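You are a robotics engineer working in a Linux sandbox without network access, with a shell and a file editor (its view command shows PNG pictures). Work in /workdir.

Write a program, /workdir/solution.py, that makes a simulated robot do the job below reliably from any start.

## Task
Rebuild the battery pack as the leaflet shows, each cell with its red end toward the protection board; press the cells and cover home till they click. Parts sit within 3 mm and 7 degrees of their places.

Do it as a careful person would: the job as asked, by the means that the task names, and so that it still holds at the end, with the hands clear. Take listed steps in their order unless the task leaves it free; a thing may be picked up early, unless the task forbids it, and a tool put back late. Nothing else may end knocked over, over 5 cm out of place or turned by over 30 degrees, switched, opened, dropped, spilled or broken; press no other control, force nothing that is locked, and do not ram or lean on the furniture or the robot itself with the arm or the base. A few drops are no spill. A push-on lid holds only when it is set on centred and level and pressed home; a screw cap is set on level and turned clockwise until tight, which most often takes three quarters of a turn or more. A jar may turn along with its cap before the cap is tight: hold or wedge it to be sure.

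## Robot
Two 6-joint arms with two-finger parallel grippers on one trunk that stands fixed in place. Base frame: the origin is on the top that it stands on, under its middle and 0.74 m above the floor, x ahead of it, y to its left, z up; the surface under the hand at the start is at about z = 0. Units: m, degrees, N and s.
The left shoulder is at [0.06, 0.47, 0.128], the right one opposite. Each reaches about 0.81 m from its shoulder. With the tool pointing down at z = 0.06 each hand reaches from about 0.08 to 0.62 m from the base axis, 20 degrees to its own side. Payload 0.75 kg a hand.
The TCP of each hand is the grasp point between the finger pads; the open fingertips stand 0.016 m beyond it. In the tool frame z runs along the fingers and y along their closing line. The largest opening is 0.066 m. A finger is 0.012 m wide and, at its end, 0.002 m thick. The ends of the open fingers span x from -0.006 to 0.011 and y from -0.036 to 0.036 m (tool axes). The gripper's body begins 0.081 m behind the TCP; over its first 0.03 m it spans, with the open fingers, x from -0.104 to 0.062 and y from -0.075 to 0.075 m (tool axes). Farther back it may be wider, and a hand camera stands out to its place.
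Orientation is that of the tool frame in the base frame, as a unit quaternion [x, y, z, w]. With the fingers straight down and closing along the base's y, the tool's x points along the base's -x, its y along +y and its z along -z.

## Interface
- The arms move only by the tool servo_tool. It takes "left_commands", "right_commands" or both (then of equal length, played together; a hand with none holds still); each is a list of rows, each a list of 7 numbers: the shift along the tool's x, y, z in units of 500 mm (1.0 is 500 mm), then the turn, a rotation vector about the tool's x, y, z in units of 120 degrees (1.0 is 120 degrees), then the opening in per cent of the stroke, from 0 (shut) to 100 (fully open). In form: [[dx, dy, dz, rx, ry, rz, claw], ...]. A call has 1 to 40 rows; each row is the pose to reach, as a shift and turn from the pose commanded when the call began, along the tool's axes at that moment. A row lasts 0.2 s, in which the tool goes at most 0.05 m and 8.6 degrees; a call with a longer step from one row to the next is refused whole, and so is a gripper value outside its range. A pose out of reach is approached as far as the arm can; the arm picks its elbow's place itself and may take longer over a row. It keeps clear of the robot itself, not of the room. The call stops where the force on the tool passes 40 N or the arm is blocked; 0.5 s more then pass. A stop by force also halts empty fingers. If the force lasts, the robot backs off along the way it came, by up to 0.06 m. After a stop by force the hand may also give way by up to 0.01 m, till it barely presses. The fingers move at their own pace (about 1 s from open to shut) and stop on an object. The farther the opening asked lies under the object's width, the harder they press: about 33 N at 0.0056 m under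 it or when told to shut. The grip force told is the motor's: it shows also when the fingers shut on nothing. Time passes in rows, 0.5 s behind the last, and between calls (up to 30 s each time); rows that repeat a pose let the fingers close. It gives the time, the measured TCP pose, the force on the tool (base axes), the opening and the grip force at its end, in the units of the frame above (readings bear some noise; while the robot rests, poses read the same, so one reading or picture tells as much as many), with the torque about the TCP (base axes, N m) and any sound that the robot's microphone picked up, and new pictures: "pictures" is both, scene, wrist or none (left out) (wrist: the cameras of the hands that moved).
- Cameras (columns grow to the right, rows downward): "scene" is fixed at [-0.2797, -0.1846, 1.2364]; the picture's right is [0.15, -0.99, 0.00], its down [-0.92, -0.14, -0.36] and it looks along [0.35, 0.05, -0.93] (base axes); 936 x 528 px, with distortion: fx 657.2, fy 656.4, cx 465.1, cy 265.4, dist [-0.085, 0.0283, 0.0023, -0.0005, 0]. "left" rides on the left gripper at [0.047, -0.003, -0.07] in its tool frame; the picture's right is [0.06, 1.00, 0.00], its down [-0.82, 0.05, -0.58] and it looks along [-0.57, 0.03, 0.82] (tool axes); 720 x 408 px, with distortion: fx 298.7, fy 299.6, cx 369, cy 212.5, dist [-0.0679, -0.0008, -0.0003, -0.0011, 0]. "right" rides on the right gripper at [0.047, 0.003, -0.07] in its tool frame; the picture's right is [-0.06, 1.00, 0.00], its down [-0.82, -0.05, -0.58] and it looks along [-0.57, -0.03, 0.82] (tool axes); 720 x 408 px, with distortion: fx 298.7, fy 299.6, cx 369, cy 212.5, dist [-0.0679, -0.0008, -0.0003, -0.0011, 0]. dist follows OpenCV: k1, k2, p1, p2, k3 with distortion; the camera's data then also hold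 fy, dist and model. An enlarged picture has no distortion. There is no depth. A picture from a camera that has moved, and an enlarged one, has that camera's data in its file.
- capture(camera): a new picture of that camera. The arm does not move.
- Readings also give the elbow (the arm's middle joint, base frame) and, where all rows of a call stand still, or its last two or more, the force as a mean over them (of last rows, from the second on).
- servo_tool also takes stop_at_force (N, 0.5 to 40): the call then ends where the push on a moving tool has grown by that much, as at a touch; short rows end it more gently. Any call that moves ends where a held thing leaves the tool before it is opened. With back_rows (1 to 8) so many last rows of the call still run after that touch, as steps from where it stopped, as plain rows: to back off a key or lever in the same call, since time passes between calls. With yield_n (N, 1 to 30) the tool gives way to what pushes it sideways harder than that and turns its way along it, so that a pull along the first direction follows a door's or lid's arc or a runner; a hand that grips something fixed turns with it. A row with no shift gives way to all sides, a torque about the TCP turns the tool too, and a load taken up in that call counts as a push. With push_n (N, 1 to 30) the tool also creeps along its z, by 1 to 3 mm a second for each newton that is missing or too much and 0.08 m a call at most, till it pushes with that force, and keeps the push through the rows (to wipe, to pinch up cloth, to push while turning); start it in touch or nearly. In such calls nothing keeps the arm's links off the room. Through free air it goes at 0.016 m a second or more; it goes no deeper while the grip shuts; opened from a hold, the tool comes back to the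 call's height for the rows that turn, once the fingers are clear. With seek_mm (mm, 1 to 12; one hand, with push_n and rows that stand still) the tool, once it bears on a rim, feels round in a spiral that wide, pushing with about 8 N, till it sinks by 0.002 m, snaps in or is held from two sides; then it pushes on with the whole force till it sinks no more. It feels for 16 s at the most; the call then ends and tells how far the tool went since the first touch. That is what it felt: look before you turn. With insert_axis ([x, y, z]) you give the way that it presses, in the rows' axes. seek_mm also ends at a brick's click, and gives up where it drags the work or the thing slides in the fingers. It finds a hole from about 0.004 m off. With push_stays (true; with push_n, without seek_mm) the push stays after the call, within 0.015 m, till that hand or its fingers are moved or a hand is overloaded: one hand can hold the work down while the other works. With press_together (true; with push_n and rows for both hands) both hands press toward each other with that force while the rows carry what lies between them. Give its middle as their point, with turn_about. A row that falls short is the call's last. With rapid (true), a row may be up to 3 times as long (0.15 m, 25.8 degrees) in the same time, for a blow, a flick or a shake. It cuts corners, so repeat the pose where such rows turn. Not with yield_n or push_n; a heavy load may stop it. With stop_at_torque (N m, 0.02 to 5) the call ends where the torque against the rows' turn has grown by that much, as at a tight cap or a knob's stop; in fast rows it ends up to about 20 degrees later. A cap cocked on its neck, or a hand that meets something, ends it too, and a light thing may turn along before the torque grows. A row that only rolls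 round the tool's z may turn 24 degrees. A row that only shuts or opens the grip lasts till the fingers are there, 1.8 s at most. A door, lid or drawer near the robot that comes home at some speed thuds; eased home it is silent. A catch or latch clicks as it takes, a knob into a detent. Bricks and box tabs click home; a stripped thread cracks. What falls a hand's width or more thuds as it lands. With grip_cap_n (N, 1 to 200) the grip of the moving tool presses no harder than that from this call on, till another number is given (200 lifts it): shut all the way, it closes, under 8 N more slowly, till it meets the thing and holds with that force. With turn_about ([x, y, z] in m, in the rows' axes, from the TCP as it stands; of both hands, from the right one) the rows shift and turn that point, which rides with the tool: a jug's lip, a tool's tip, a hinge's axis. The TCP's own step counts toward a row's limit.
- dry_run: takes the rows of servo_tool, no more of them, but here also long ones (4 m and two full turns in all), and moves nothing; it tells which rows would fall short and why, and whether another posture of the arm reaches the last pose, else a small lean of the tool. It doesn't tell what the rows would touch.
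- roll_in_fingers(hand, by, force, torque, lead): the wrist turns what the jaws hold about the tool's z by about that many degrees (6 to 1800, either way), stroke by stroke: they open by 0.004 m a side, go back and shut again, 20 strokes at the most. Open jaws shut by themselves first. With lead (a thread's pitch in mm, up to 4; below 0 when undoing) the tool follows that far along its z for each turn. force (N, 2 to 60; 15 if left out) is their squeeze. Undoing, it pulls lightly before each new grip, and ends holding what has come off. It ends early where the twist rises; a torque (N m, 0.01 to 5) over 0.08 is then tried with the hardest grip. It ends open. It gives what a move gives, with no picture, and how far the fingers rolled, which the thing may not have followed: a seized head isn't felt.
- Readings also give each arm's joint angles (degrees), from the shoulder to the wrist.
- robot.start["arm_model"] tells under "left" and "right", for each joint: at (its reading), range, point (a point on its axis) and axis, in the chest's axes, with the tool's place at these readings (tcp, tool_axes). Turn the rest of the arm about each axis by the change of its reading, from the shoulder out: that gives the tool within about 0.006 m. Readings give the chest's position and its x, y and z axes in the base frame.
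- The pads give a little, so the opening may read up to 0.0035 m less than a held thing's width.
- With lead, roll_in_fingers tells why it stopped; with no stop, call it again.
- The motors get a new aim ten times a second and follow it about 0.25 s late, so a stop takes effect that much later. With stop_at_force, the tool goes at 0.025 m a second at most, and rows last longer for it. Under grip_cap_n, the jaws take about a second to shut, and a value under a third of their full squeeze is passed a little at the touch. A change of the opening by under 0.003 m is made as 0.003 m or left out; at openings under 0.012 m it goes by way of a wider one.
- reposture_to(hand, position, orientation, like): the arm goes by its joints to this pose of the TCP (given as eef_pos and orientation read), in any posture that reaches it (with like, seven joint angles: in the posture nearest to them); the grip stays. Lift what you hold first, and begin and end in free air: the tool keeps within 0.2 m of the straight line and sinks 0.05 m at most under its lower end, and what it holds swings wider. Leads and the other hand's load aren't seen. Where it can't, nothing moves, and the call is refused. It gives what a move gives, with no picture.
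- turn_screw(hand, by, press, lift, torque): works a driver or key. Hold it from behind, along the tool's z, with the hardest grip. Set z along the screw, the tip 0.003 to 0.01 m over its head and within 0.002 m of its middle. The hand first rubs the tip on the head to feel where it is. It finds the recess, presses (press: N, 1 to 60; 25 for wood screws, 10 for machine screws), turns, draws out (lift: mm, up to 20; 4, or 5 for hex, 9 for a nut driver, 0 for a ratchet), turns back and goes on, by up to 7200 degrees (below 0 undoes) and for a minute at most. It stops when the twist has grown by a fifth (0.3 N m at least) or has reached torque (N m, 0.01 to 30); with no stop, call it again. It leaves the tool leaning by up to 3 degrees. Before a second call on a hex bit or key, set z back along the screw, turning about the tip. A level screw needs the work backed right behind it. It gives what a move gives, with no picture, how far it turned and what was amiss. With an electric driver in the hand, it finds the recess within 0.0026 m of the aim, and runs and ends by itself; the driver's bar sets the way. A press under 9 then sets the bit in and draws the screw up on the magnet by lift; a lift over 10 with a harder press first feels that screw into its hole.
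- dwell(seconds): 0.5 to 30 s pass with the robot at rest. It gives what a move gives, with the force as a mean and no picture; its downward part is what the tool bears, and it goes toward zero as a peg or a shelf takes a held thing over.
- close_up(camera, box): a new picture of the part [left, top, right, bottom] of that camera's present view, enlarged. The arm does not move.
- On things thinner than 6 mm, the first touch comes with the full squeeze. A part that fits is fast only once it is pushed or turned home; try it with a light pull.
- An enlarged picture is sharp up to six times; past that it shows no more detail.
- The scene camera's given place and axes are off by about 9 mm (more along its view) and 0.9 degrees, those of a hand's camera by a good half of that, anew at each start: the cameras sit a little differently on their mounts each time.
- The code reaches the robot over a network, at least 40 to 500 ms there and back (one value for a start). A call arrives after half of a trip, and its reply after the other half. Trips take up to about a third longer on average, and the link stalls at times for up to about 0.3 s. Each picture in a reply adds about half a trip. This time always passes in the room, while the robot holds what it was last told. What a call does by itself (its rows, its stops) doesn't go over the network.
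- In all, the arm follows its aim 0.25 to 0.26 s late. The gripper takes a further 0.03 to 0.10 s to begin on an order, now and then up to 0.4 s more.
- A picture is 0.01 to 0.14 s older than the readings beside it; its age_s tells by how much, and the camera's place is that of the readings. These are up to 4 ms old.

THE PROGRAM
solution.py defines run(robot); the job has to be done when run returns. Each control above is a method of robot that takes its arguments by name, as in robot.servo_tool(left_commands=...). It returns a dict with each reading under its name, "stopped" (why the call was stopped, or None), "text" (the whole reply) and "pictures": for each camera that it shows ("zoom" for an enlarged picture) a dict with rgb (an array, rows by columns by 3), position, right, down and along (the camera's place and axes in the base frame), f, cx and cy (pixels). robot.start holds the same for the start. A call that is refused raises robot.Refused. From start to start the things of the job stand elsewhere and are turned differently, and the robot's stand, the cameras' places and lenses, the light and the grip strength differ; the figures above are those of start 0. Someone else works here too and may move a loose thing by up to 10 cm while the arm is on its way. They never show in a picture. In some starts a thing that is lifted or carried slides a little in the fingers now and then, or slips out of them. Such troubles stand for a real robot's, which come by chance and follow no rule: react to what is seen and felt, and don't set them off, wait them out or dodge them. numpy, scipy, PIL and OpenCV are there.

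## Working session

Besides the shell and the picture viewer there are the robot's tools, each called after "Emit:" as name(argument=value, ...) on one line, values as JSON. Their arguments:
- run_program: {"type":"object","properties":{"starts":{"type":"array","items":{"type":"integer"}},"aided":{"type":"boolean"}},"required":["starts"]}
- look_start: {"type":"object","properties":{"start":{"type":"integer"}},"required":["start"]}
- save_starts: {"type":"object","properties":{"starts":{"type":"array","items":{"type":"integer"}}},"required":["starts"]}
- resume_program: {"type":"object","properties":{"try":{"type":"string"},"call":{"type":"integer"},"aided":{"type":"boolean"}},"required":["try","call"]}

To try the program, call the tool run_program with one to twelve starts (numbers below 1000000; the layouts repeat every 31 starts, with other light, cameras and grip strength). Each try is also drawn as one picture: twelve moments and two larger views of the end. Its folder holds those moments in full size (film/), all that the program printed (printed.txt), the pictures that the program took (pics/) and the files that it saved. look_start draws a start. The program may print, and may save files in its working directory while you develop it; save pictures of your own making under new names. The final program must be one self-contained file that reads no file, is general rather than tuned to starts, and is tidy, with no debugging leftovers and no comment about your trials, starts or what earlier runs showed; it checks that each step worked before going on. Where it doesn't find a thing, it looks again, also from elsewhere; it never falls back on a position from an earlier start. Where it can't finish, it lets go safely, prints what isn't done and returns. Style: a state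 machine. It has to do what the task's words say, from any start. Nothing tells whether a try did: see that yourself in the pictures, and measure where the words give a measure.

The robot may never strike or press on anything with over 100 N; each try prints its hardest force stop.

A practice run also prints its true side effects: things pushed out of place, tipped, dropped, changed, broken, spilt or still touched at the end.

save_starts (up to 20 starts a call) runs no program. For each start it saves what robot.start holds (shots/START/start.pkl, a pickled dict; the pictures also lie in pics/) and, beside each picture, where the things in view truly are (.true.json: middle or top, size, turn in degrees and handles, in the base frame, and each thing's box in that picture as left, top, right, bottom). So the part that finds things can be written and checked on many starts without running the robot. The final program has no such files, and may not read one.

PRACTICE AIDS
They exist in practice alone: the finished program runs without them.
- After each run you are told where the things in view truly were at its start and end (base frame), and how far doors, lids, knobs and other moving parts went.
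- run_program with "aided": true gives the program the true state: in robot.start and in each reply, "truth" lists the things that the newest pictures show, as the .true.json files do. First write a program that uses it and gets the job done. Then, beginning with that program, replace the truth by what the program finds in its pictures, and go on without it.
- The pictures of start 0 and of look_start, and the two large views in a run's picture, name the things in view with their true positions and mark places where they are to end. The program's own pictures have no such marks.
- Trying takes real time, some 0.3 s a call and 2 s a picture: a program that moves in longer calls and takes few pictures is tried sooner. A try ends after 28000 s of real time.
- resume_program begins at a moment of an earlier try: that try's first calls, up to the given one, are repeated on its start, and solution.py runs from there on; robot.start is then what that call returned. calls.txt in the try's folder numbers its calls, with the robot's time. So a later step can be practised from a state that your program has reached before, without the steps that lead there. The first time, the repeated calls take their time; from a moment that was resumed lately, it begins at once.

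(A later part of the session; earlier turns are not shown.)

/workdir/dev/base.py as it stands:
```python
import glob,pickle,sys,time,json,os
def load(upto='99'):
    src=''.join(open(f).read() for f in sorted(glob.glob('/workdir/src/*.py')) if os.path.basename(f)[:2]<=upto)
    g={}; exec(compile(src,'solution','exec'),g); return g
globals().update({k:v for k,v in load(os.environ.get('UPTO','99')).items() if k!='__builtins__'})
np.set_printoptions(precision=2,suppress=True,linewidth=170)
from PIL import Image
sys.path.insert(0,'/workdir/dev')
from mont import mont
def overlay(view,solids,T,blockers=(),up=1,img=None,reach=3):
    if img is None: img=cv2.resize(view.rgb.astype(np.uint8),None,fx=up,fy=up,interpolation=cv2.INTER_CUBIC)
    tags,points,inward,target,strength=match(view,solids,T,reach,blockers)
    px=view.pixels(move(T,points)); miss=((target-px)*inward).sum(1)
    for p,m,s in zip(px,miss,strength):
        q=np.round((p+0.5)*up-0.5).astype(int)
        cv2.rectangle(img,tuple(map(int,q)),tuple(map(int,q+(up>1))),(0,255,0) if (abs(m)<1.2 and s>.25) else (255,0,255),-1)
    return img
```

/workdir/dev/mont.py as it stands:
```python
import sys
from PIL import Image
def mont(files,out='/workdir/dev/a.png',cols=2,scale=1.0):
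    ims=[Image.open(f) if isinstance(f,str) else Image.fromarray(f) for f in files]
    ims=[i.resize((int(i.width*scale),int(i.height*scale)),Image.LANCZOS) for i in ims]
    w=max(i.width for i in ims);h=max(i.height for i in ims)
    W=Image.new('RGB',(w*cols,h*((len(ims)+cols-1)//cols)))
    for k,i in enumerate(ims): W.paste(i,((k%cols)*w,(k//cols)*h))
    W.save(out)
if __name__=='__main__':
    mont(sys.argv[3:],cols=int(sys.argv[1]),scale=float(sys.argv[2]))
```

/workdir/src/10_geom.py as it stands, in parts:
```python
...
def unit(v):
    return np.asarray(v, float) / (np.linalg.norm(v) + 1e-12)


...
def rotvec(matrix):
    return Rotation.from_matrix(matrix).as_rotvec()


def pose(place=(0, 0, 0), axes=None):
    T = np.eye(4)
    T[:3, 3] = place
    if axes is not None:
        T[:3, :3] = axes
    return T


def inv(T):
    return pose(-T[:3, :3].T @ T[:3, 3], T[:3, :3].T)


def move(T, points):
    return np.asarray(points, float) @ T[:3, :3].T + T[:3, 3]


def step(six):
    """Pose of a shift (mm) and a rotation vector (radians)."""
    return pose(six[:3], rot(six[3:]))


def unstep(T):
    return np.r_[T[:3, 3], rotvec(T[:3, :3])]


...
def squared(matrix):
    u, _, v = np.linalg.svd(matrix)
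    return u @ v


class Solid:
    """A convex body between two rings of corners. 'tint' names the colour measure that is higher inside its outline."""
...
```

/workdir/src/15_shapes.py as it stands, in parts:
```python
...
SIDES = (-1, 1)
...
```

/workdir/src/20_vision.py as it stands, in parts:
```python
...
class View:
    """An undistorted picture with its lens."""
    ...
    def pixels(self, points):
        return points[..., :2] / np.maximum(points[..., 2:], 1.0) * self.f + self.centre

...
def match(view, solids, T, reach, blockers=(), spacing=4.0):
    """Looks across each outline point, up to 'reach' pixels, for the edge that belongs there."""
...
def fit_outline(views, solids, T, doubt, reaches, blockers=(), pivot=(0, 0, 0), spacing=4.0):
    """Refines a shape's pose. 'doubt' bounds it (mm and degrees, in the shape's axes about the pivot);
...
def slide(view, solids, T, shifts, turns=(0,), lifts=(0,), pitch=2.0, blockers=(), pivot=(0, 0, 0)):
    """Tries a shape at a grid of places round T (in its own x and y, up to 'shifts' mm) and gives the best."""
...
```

Emit:
run_program(starts=[27], aided=true)

```text
start 27: the program ran to its end; ended at 26 s after 89 calls; force stops 0; side effects: none; picture: runs/008_start27/film.png
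truly, at the start (base frame, m): green protection board middle [0.165, -0.312, 0.01], turned 80.0 degrees; green cell middle [0.101, 0.062, 0.013], turned 5.0 degrees; green cell middle [0.073, -0.039, 0.009], turned 115.0 degrees; green cell middle [0.043, -0.089, 0.009], turned 59.0 degrees; green cell middle [0.151, -0.224, 0.016], turned -75.0 degrees; green cell middle [0.233, 0.13, 0.015], turned 90.0 degrees; green cell middle [0.308, 0.13, 0.015], turned -90.0 degrees; battery cover middle [0.321, -0.07, 0.014], turned -90.0 degrees; yellow cloth middle [0.346, 0.346, 0.023], its own corners [[0.367, 0.235, 0.005], [0.377, 0.349, 0.005], [0.267, 0.422, 0.005], [0.401, 0.314, 0.005]], 21% lying open; grey tray middle [0.338, 0.325, 0.02], turned -90.0 degrees; battery leaflet middle [0.478, -0.05, 0.133], turned -90.0 degrees
truly, at the end (base frame, m): green protection board middle [0.165, -0.312, 0.01], turned 80.0 degrees; green cell middle [0.101, 0.062, 0.013], turned 5.0 degrees; green cell middle [0.073, -0.039, 0.009], turned 115.0 degrees; green cell middle [0.043, -0.089, 0.009], turned 59.0 degrees; green cell middle [0.151, -0.224, 0.016], turned -75.0 degrees; green cell middle [0.233, 0.13, 0.015], turned 90.0 degrees; green cell middle [0.308, 0.13, 0.015], turned -90.0 degrees; battery cover middle [0.321, -0.07, 0.014], turned -90.0 degrees; battery shell middle [0.233, -0.05, 0.019], turned -90.0 degrees; beige kit board middle [0.233, -0.05, 0.006], turned -90.0 degrees; battery leaflet middle [0.478, -0.05, 0.133], turned -90.0 degrees; yellow cloth middle [0.346, 0.346, 0.023], its own corners [[0.367, 0.235, 0.005], [0.377, 0.349, 0.005], [0.267, 0.422, 0.005], [0.401, 0.314, 0.005]], 21% lying open; grey tray middle [0.338, 0.325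, 0.02], turned -90.0 degrees
 '187B'), (0, '170B'), (-15, '165B'), (-30, '172B'), (-45, '195B'), (-60, '241B'), (-75, 'pre3B0.073'), (-90, 'pre3B0.143')]
z 100 [(30, 'pre3the arm is stretched0.038'), (15, '189B'), (0, '171B'), (-15, '166B'), (-30, '175B'), (-45, '196B'), (-60, '242B'), (-75, 'pre3B0.063'), (-90, 'pre3B0.127')]
z 200 [(30, 'pre3the arm is stretched0.077'), (15, 'pre3the arm is stretched0.021'), (0, '173B'), (-15, '169B'), (-30, '176B'), (-45, '198B'), (-60, 'pre3B0.004'), (-75, 'pre3B0.059'), (-90, 'pre3B0.122')]
z 350 [(30, 'pre3joint 5 at its end (1 is at the shoulder)0.152'), (15, 'pre3joint 5 at its end (1 is at the shoulder)0.106'), (0, 'pre3joint 5 at its end (1 is at the shoulder)0.058'), (-15, 'pre3joint 5 at its end (1 is at the shoulder)0.012'), (-30, '179B'), (-45, '201B'), (-60, 'pre3B0.01'), (-75, 'pre3B0.074'), (-90, 'pre3B0.141')]
tilt 15 yaw 0 [(0, '118B'), (-30, '121B'), (-60, '190B'), (-80, 'pre3B0.075')]
tilt 15 yaw 90 [(0, '118B'), (-30, '121B'), (-60, '190B'), (-80, 'pre3B0.078')]
tilt 15 yaw 180 [(0, 'pre2joint 6 at its end (1 is at the shoulder)0.001'), (-30, 'pre2joint 6 at its end (1 is at the shoulder)0.001'), (-60, 'pre2joint 6 at its end (1 is at the shoulder)0.001'), (-80, 'pre2joint 6 at its end (1 is at the shoulder)0.001')]
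tilt 30 yaw 0 [(0, '69B'), (-30, '72B'), (-60, '141B'), (-80, 'pre3B0.051')]
tilt 30 yaw 90 [(0, '87B'), (-30, '85B'), (-60, '141B'), (-80, 'pre3B0.052')]
tilt 30 yaw 180 [(0, 'pre2joint 6 at its end (1 is at the shoulder)0.001'), (-30, 'pre2joint 6 at its end (1 is at the shoulder)0.001'), (-60, 'pre2joint 6 at its end (1 is at the shoulder)0.001'), (-80, 'pre2joint 6 at its end (1 is at the shoulder)0.001')]
tilt 45 yaw 0 [(0, '46B'), (-30, '71B'), (-60, '98B'), (-80, 'pre3B0.026')]
tilt 45 yaw 90 [(0, '87B'), (-30, '84B'), (-60, '99B'), (-80, 'pre3B0.027')]
tilt 45 yaw 180 [(0, 'pre2joint 6 at its end (1 is at the shoulder)0.001'), (-30, 'pre2joint 6 at its end (1 is at the shoulder)0.001'), (-60, 'pre2joint 6 at its end (1 is at the shoulder)0.001'), (-80, 'pre2joint 6 at its end (1 is at the shoulder)0.001')]
tilt 60 yaw 0 [(0, '48B'), (-30, '70B'), (-60, '82B'), (-80, 'pre3B0.03')]
tilt 60 yaw 90 [(0, '82B'), (-30, '80B'), (-60, '71B'), (-80, 'pre3B0.029')]
tilt 60 yaw 180 [(0, 'pre2joint 6 at its end (1 is at the shoulder)0.001'), (-30, 'pre2joint 6 at its end (1 is at the shoulder)0.001'), (-60, 'pre2joint 6 at its end (1 is at the shoulder)0.001'), (-80, 'pre2joint 6 at its end (1 is at the shoulder)0.001')]
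```

```bash
cd /workdir
python3 - <<'E'
import json,numpy as np,pickle,sys
sys.path.insert(0,'dev')
from base import *
LOG,MOV,sh=pickle.load(open('runs/006_start20/log.pkl','rb'))
for m in MOV:
    if max(abs(m['c'][0]),abs(m['q'][0]))>72: print(m['side'],m['c'],m['q'])
ALL={}
for s in range(31):
    th={}
    for c in ('left','right','scene'):
        for t in json.load(open(f'shots/{s}/pics/000_{c}.true.json'))['things']: th[(t['name'],tuple(t['centre']))]=t
    th=list(th.values()); ALL[s]=th
    sh=[t for t in th if t['name'] in('battery shell','beige kit board')]
    tr=[t for t in th if t['name']=='grey tray'][0]['centre']
    out=[]
    for t in th:
        if t['name'] in ('green cell','green protection board'):
            x,y=np.array(t['centre'][:2])*1e3; g=np.sign(y) or 1
            n=np.array([np.sin(np.radians(76)),g*np.cos(np.radians(76))]); d=-(np.array([x-60,y-g*470])@n)
            if d>0:
                yaw=t['yaw']-(90 if 'board' in t['name'] else 0); a=np.radians(yaw); along=abs(np.array([np.cos(a),np.sin(a)])@n)
                out.append(f"{'P' if 'board' in t['name'] else 'c'}({x:.0f},{y:.0f}) t{np.degrees(np.arcsin(min(1,d/200))):.0f} ax{np.degrees(np.arccos(along)):.0f}")
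    print(s,(round(tr[0]*1e3-105),round(tr[1]*1e3-375)),sum(t['name']=='green cell' for t in th),' '.join(out))
E
```

```text
right [78.77 26.5  77.02  0.05 76.48 78.74] [76.5 28.6 72.9 -0.2 79.6 76.3]
right [ 73.75   1.25 115.89   0.04  62.88  43.71] [ 71.4   2.4 112.5  -0.5  65.5  41.5]
right [ 72.16  49.01  43.32  -6.28 106.73 -18.66] [ 70.2  52.3  34.8  -7.2 111.7 -21.5]
left [78.78 26.63 76.81  0.04 76.56 78.7 ] [76.7 28.4 73.2 -0.5 79.2 76.5]
left [ 73.76   1.37 115.74   0.03  62.92  43.67] [ 71.1   2.1 112.9  -0.4  65.1  41.3]
left [ 72.19  49.22  42.94  -6.3  106.9  -18.71] [ 70.2  52.8  33.6  -7.3 112.5 -21.6]
0 (233, -50) 6 c(73,76) t24 ax86 c(151,0) t7 ax76 c(118,-96) t10 ax77 c(26,-185) t31 ax85
1 (333, 50) 6 
2 (283, 0) 6 
3 (333, -100) 6 c(129,-151) t3 ax73
4 (333, 0) 6 
5 (233, -50) 6 c(151,100) t0 ax76 c(151,0) t7 ax76 c(117,-86) t11 ax66
6 (183, -50) 6 c(75,89) t23 ax75 c(101,0) t22 ax76 c(84,-109) t19 ax39 c(101,-200) t7 ax76
7 (283, -50) 6 c(153,17) t6 ax77
8 (233, -50) 6 c(151,100) t0 ax76 c(117,21) t15 ax62 c(115,-223) t2 ax30
9 (233, -50) 6 P(85,-247) t9 ax32 c(151,100) t0 ax76 c(111,7) t18 ax4 c(137,-60) t7 ax22
10 (283, -100) 6 
11 (233, -50) 6 c(124,76) t10 ax32 c(105,9) t20 ax14 c(19,-181) t33 ax45
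12 (283, 0) 6 c(86,-6) t26 ax88
13 (283, 0) 6 c(116,33) t15 ax65
14 (283, -100) 6 c(150,22) t6 ax68
15 (183, 50) 6 P(102,-186) t8 ax26 c(97,216) t7 ax38 c(49,140) t27 ax72 c(68,68) t27 ax2 c(102,-114) t13 ax85
16 (283, -50) 6 c(129,20) t12 ax85
17 (283, 100) 6 
18 (233, 100) 6 P(138,-126) t2 ax23 c(87,38) t23 ax34 c(130,7) t13 ax15 c(145,-49) t6 ax41
19 (233, 100) 6 P(113,-137) t8 ax83 c(73,161) t18 ax81 c(128,51) t10 ax18 c(129,-25) t12 ax53
20 (233, 0) 6 c(122,57) t11 ax56 c(126,-57) t10 ax3
21 (283, 50) 6 c(118,50) t13 ax50
22 (233, -50) 6 c(132,91) t6 ax1 c(120,14) t15 ax32 c(117,-91) t10 ax73
23 (283, 0) 6 c(149,90) t2 ax77 c(87,-44) t23 ax55
24 (333, 50) 6 c(123,20) t14 ax76
25 (233, -50) 6 c(65,91) t26 ax73 c(154,0) t6 ax53 c(151,-100) t0 ax76 c(18,-139) t37 ax70
26 (283, 50) 6 
27 (233, -50) 6 c(101,62) t17 ax9 c(73,-39) t27 ax51 c(43,-89) t33 ax73
28 (283, 0) 6 c(76,30) t27 ax90 c(84,-68) t22 ax76
29 (183, 100) 6 P(49,-82) t32 ax23 c(101,250) t4 ax76 c(101,150) t11 ax76 c(-4,95) t50 ax77 c(101,-50) t18 ax76
30 (183, -50) 6 P(105,-282) t1 ax72 c(48,86) t32 ax71 c(101,0) t22 ax76 c(71,-93) t24 ax65 c(88,-201) t11 ax75
```

```bash
cd /workdir && cat > dev/t5.py <<'E'
from ba import *
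L=pickle.load(open('runs/007_start2/log.pkl','rb'))[0]
print([(e['name'],round(e['w'],1),e['pic']['f']) for e in L])
ims=[]
for n in ('rightF100','rightF28','rightf100','rightf28','leftf70','leftf12'):
    e=[e for e in L if e['name']==n][0]
    im=(255*(e['pic']['rgb']/255)**0.55).astype(np.uint8); v=View(e['pic']); C=inv(v.told)@e['T']
    for sg in (-1,1):
        for P in ((-6,sg*e['w']/2,16),(6,sg*e['w']/2,16),(0,sg*e['w']/2,0)):
            cv2.circle(im,tuple(int(a) for a in v.pixels(move(C,P))),2,(255,255,0),-1)
    ims.append(im)
mont(ims)
E
python3 dev/t5.py
```

```text
[('rightf100', 66.0, 696.4), ('rightF100', 66.0, 228.0), ('rightf70', 46.0, 696.4), ('rightf40', 26.0, 696.4), ('rightf28', 18.0, 696.4), ('rightF28', 18.0, 228.0), ('rightf12', 7.9, 696.4), ('closed', 0.0, 696.4), ('leftf100', 66.0, 696.4), ('leftF100', 66.0, 228.0), ('leftf70', 46.0, 696.4), ('leftf40', 26.0, 696.4), ('leftf28', 18.0, 696.4), ('leftF28', 18.0, 228.0), ('leftf12', 7.9, 696.4)]
```

View /workdir/dev/a.png

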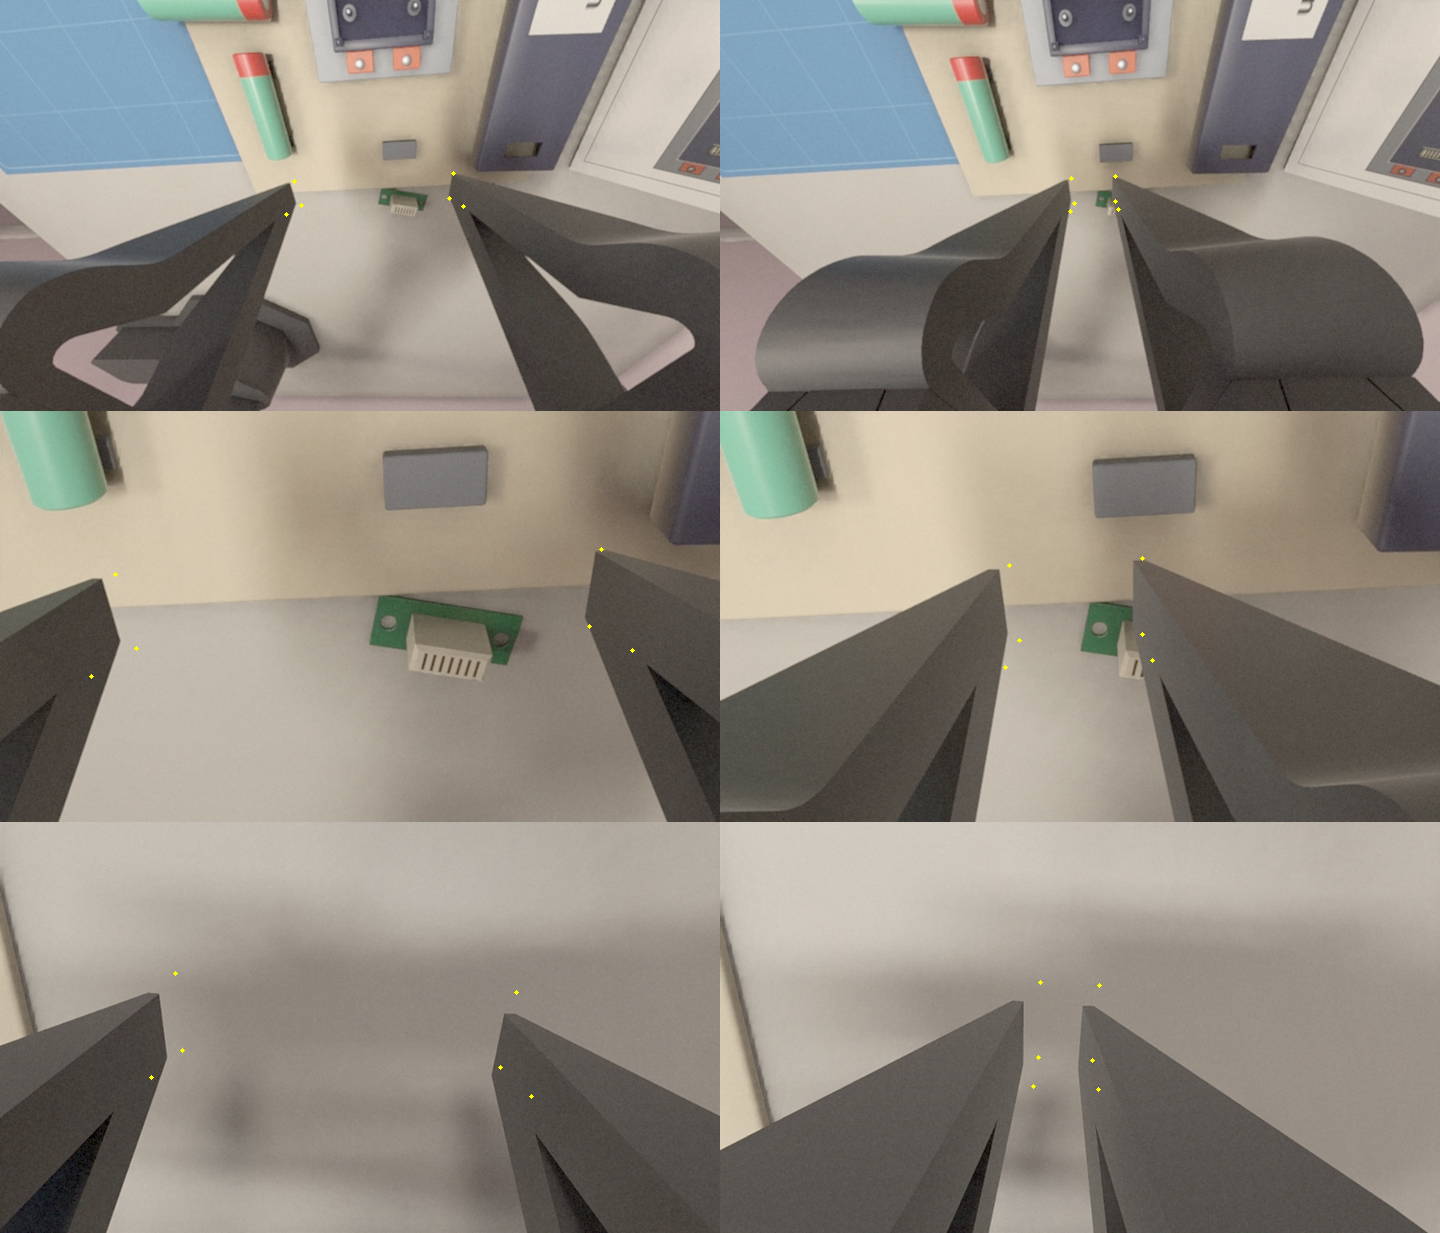

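```bash
cd /workdir && cat > dev/fing.py <<'E'
from base import *
L=[e for e in pickle.load(open('runs/007_start2/log.pkl','rb'))[0] if e['name'][len(e['side'])]=='f' ]
def model(p,w):
    out=[]
    for s in (-1,1):
        lo=[(p['x0'],s*(w/2+p['a']),16),(p['x1'],s*(w/2+p['a']),16),(p['x1'],s*(w/2+p['t']),16),(p['x0'],s*(w/2+p['t']),16)]
        hi=[(p['X0'],s*(w/2+p['b']),-14),(p['X1'],s*(w/2+p['b']),-14),(p['X2'],s*(w/2+p['B']),-14),(p['X0'],s*(w/2+p['B']),-14)]
        out.append(Solid(lo,hi,'dark'))
    return out
par=dict(x0=-5,x1=5,a=0,t=1.5,X0=-9,X1=9,X2=9,b=0,B=13); keys=['x1','a','t','X0','X1','X2','b','B']
for e in L: e['v']=View(e['pic']); e['C']=inv(e['v'].told)@e['T']
G={}
for side in ('right','left'):
    e=[e for e in L if e['name']==side+'f70'][0]
    G[side]=slide(e['v'],model(par,e['w']),e['C'],(9,9),(0,),(-6,-3,0,3,6),1.0)
for reach in (16,12,8,5,3,2,2):
    M=[]
    for e in L:
        m=match(e['v'],model(par,e['w']),G[e['side']],reach); ok=(m[4]>.5)&~((m[0][:,1]>3)&(m[0][:,2]>3)); M.append([a[ok] for a in m])
    def res(x):
        p={**par,**dict(zip(keys,x))}; p['x0']=-p['x1']; r=[]
        for e,(tags,_,inw,tg,st) in zip(L,M):
            C=np.array([s.corners for s in model(p,e['w'])]); t=tags[:,:3].astype(int); a,b=C[t[:,0],t[:,1]],C[t[:,0],t[:,2]]
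            T=G[e['side']]@step(x[len(keys)+6*(e['side']=='left'):][:6]*[1,1,1,.01745,.01745,.01745])
            r.append(((tg-e['v'].pixels(move(T,a+(b-a)*tags[:,3:])))*inw).sum(1))
        r.append(x[len(keys):]*np.tile([.01,.01,.01,1,1,1],2)); r.append((x[:len(keys)]-[par[k] for k in keys])*.1)
        return np.concatenate(r)
    s=least_squares(res,np.r_[[par[k] for k in keys],np.zeros(12)],loss='soft_l1',max_nfev=15)
    par={**par,**dict(zip(keys,s.x))}; par['x0']=-par['x1']
    for i,side in enumerate(('right','left')): G[side]=G[side]@step(s.x[len(keys)+6*i:][:6]*[1,1,1,.01745,.01745,.01745])
    print(np.median(np.abs(s.fun)),{k:round(float(v),2) for k,v in par.items()})
for side in G: print(side,unstep(inv([e for e in L if e['side']==side][0]['C'])@G[side])*[1,1,1,57.3,57.3,57.3])
mont([overlay(e['v'],model(par,e['w']),G[e['side']]) for e in L[0:10:3]])
E
python3 dev/fing.py
```

```text
0.38362449674606747 {'x0': -4.98, 'x1': 4.98, 'a': -0.1, 't': 1.39, 'X0': -13.97, 'X1': 9.0, 'X2': 10.44, 'b': 2.13, 'B': 15.31}
0.25774674529062563 {'x0': -4.99, 'x1': 4.99, 'a': -0.07, 't': 1.5, 'X0': -15.82, 'X1': 9.0, 'X2': 10.73, 'b': 2.96, 'B': 15.35}
0.23142417386846392 {'x0': -5.0, 'x1': 5.0, 'a': -0.06, 't': 1.51, 'X0': -15.78, 'X1': 9.0, 'X2': 10.8, 'b': 2.98, 'B': 15.34}
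0.23098858216287935 {'x0': -5.0, 'x1': 5.0, 'a': -0.05, 't': 1.51, 'X0': -15.73, 'X1': 9.0, 'X2': 10.84, 'b': 2.98, 'B': 15.33}
0.23046058837900557 {'x0': -5.0, 'x1': 5.0, 'a': -0.05, 't': 1.51, 'X0': -15.71, 'X1': 9.0, 'X2': 10.86, 'b': 2.98, 'B': 15.34}
0.23228024309008352 {'x0': -5.0, 'x1': 5.0, 'a': -0.05, 't': 1.51, 'X0': -15.7, 'X1': 9.0, 'X2': 10.87, 'b': 2.97, 'B': 15.34}
0.2315658389269373 {'x0': -5.0, 'x1': 5.0, 'a': -0.05, 't': 1.51, 'X0': -15.69, 'X1': 9.0, 'X2': 10.87, 'b': 2.97, 'B': 15.34}
right [ 1.5  -1.41 -1.81  0.07  0.18 -0.14]
left [-0.79 -2.27 -2.77 -0.21  0.45 -0.02]
```

View /workdir/dev/a.png

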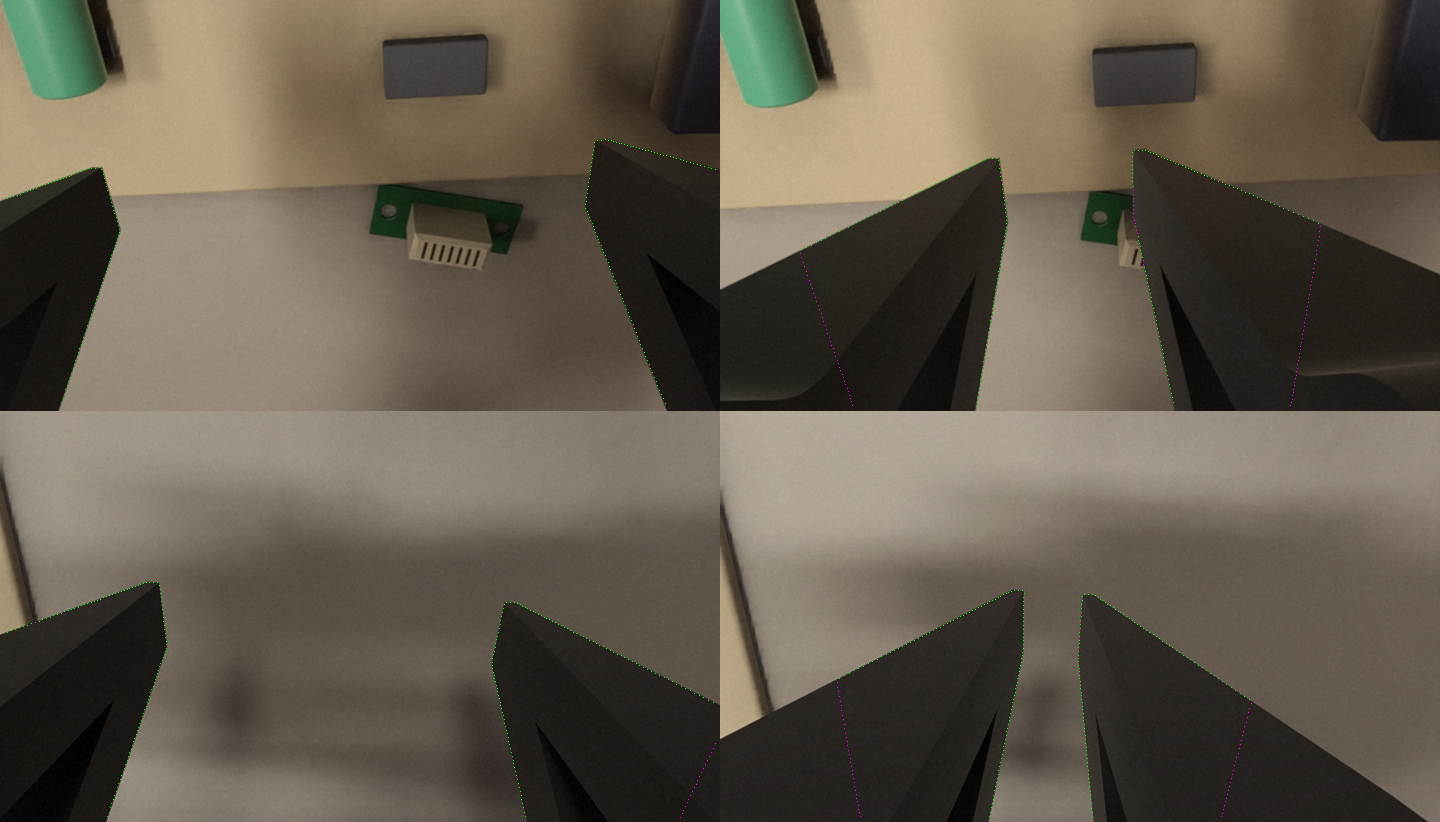

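```bash
cd /workdir && cp src/30_kin.py dev/old_kin.py && cat > src/30_kin.py <<'E'
# ---------------------------------------------------------------- arm kinematics

MOVING = [0, 1, 3, 4, 5, 6]
WAIST_LIMIT = 76.4  # beyond it the arm would meet the robot's body


def spin(axis, angles):
    """Rotation matrices about one axis, for any array of angles in radians."""
    cross = np.cross(np.eye(3), axis)
    angles = np.asarray(angles)[..., None, None]
    return np.eye(3) + np.sin(angles) * cross + (1 - np.cos(angles)) * (cross @ cross)


def apply(matrices, vectors):
    return np.einsum("...ij,...j->...i", matrices, vectors)


def angle_about(axis, u, v):
    return np.arctan2(np.cross(u, v) @ axis, (u * v).sum(-1) - (u @ axis) * (v @ axis))


class Chain:
    """The six joints of an arm, as the robot's model tells them. Angles in degrees, places in the base frame."""

    def __init__(self, model, start):
        chest = pose(np.array(start["chest position"]) * 1000, squared(np.array(start["chest axes"], float).T))
        self.zero = np.array(model["at"], float)[MOVING]
        self.limits = np.array(model["range"], float)[MOVING]
        self.limits[0] = -WAIST_LIMIT, WAIST_LIMIT
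        self.points = move(chest, np.array(model["point"])[MOVING] * 1000)
        self.axes = np.array([chest[:3, :3] @ unit(model["axis"][k]) for k in MOVING])
        self.tool = chest @ pose(np.array(model["tcp"]) * 1000, squared(np.array(model["tool_axes"], float).T))

    def at(self, q):
        """The tool's poses for any array of joint angles."""
        angles = np.radians(q - self.zero)
        T = np.tile(self.tool, angles.shape[:-1] + (1, 1))
        for k in reversed(range(6)):
            T[..., :3, 3] -= self.points[k]
            T[..., :3, :] = spin(self.axes[k], angles[..., k]) @ T[..., :3, :]
            T[..., :3, 3] += self.points[k]
        return T

    def jacobian(self, q):
        """The tool's shift (mm) and turn (radians) per degree of each joint."""
        here, *there = self.at(q + np.vstack([np.zeros(6), 0.1 * np.eye(6)]))
        return 10 * np.array([np.r_[T[:3, 3] - here[:3, 3], rotvec(T[:3, :3] @ here[:3, :3].T)] for T in there]).T

    def solve(self, T):
        """Joint angles for any array of tool poses, whatever their limits; not a number where out of reach."""
        a, (_, shoulder, elbow, _, wrist, _) = self.axes, self.points
        whole = T @ inv(self.tool)
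        aim = apply(whole[..., :3, :3], wrist) + whole[..., :3, 3] - shoulder
        upper, lower = elbow - shoulder, wrist - elbow
        waist = angle_about(a[0], upper + lower, aim)
        aim = apply(spin(a[0], -waist), aim)
        cosine = ((aim ** 2).sum(-1) - upper @ upper - lower @ lower) / (2 * np.sqrt((upper @ upper) * (lower @ lower)))
        bent = angle_about(a[2], upper, lower)
        bend = np.sign(bent) * np.arccos(np.where(np.abs(cosine) < 1, cosine, np.nan)) - bent
        lift = angle_about(a[1], upper + apply(spin(a[2], bend), lower), aim)
        rest = spin(a[2], -bend) @ spin(a[1], -lift) @ spin(a[0], -waist) @ whole[..., :3, :3]
        pointing, cocked = apply(rest, a[5]), angle_about(a[4], a[3], a[5])
        pitch = np.sign(cocked) * np.arccos(np.clip(pointing @ a[3], -1, 1)) - cocked
        twist = angle_about(a[3], apply(spin(a[4], pitch), a[5]), pointing)
        roll = angle_about(a[5], a[4], apply(spin(a[4], -pitch) @ spin(a[3], -twist) @ rest, a[4]))
        q = self.zero + np.degrees(np.stack([waist, lift, bend, twist, pitch, roll], -1))
        return (q + 180) % 360 - 180

    def room(self, q):
        """Degrees left to the nearest joint limit; below zero also where out of reach."""
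        return np.nan_to_num(np.minimum(q - self.limits[:, 0], self.limits[:, 1] - q).min(-1), nan=-90.0)
E
cat >> src/15_shapes.py <<'E'

TIP = 16.0
STROKE = 66.0


def fingers(opening):
    """The ends of both fingers in the tool's frame, then their roots, which only hide things."""
    def ring(side, z, back, front, inner, outer):
        inner, outer = side * (opening / 2 + inner), side * (opening / 2 + outer)
        return [(back, inner, z), (front, inner, z), (front, outer, z), (back, outer, z)]
    ends = [Solid(ring(s, TIP, -5, 5, -0.05, 1.5), ring(s, -14, -15.7, 10.87, 2.97, 15.34), "dark") for s in SIDES]
    roots = [Solid(ring(s, -10, -18, 13, 0, 18), ring(s, -62, -36, 25, 1, 48)) for s in SIDES]
    return ends + roots


E
cat > dev/t7.py <<'E'
from base import *
st=pickle.load(open('shots/2/start.pkl','rb'))
for side in ('left','right'):
    ch=Chain(st['arm_model'][side],st); rng=np.random.default_rng(0)
    q=rng.uniform([-70,-30,30,-90,20,-170],[70,60,150,90,125,170],(1000,6)); t=time.time(); q2=ch.solve(ch.at(q)); print(time.time()-t,np.abs(q2-q).max(0),np.abs(ch.at(q2)-ch.at(q))[:,:3,3].max(), ch.solve(ch.at(q[0])),ch.room(q[0]))
def undist(p):
    K=np.array([[p['f'],0,p['cx']],[0,p['fy'],p['cy']],[0,0,1]]); K2=K.copy(); K2[1,1]=K[0,0]
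    return {**p,'rgb':cv2.undistort(p['rgb'],K,np.array(p['dist']),None,K2)}
R=[];ims=[]
for s in range(34):
    st=pickle.load(open(f'shots/{s}/start.pkl','rb'))
    for side in ('left','right'):
        v=View(undist(st['pictures'][side])); T=pose(np.array(st[side+'_eef_pos'])*1e3,Rotation.from_quat(st[side+'_orientation']).as_matrix())
        C=inv(v.told)@T; F=fingers(st[side+'_gripper_width']*1e3)
        G=slide(v,F,C,(10.5,10.5),(0,),np.arange(-12,12.1,2),1.5,pivot=(0,0,TIP))
        f=fit_outline([v],F,G,[5,5,5,.3,.3,.5],[3,2,1,.7],pivot=(0,0,TIP),spacing=2)
        d=move(inv(C)@f.T,(0,0,16))-(0,0,16); R.append(np.r_[d,f.support,f.count])
        if f.support<.7 or s==0: print(s,side,d,f.support,f.count,unstep(inv(C))); ims.append(overlay(v,F,f.T))
R=np.array(R); ok=R[:,3]>.7; print(ok.sum(),R[ok].mean(0),R[ok].std(0),np.abs(R[ok]).max(0)); mont(ims[:6])
E
python3 dev/t7.py
```

```text
0.0024895668029785156 [180.05  14.27   0.03 200.48  21.77  30.26] 0.07093593422092681 [ 19.19  -5.73  34.95 -87.03 105.4  140.36] 20.606624883971392
0.001882791519165039 [180.15  14.22   0.14 200.47  21.77  30.32] 0.19682633778415948 [ 19.2   -5.76  35.   -87.03 105.4  140.38] 20.606624883971392
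0 left [ 0.59  1.47 11.69] 0.9285714285714286 140 [ 46.21  -2.37 -69.41  -0.49  -0.46   1.46]
0 right [-0.11 -0.78  8.28] 0.9727891156462585 147 [ 47.62   3.39 -70.38  -0.47  -0.5    1.57]
68 [  3.08   0.46  -0.32   0.95 173.78] [ 4.13  2.94  5.56  0.06 17.12] [ 11.65   7.46  11.69   1.   207.  ]
```

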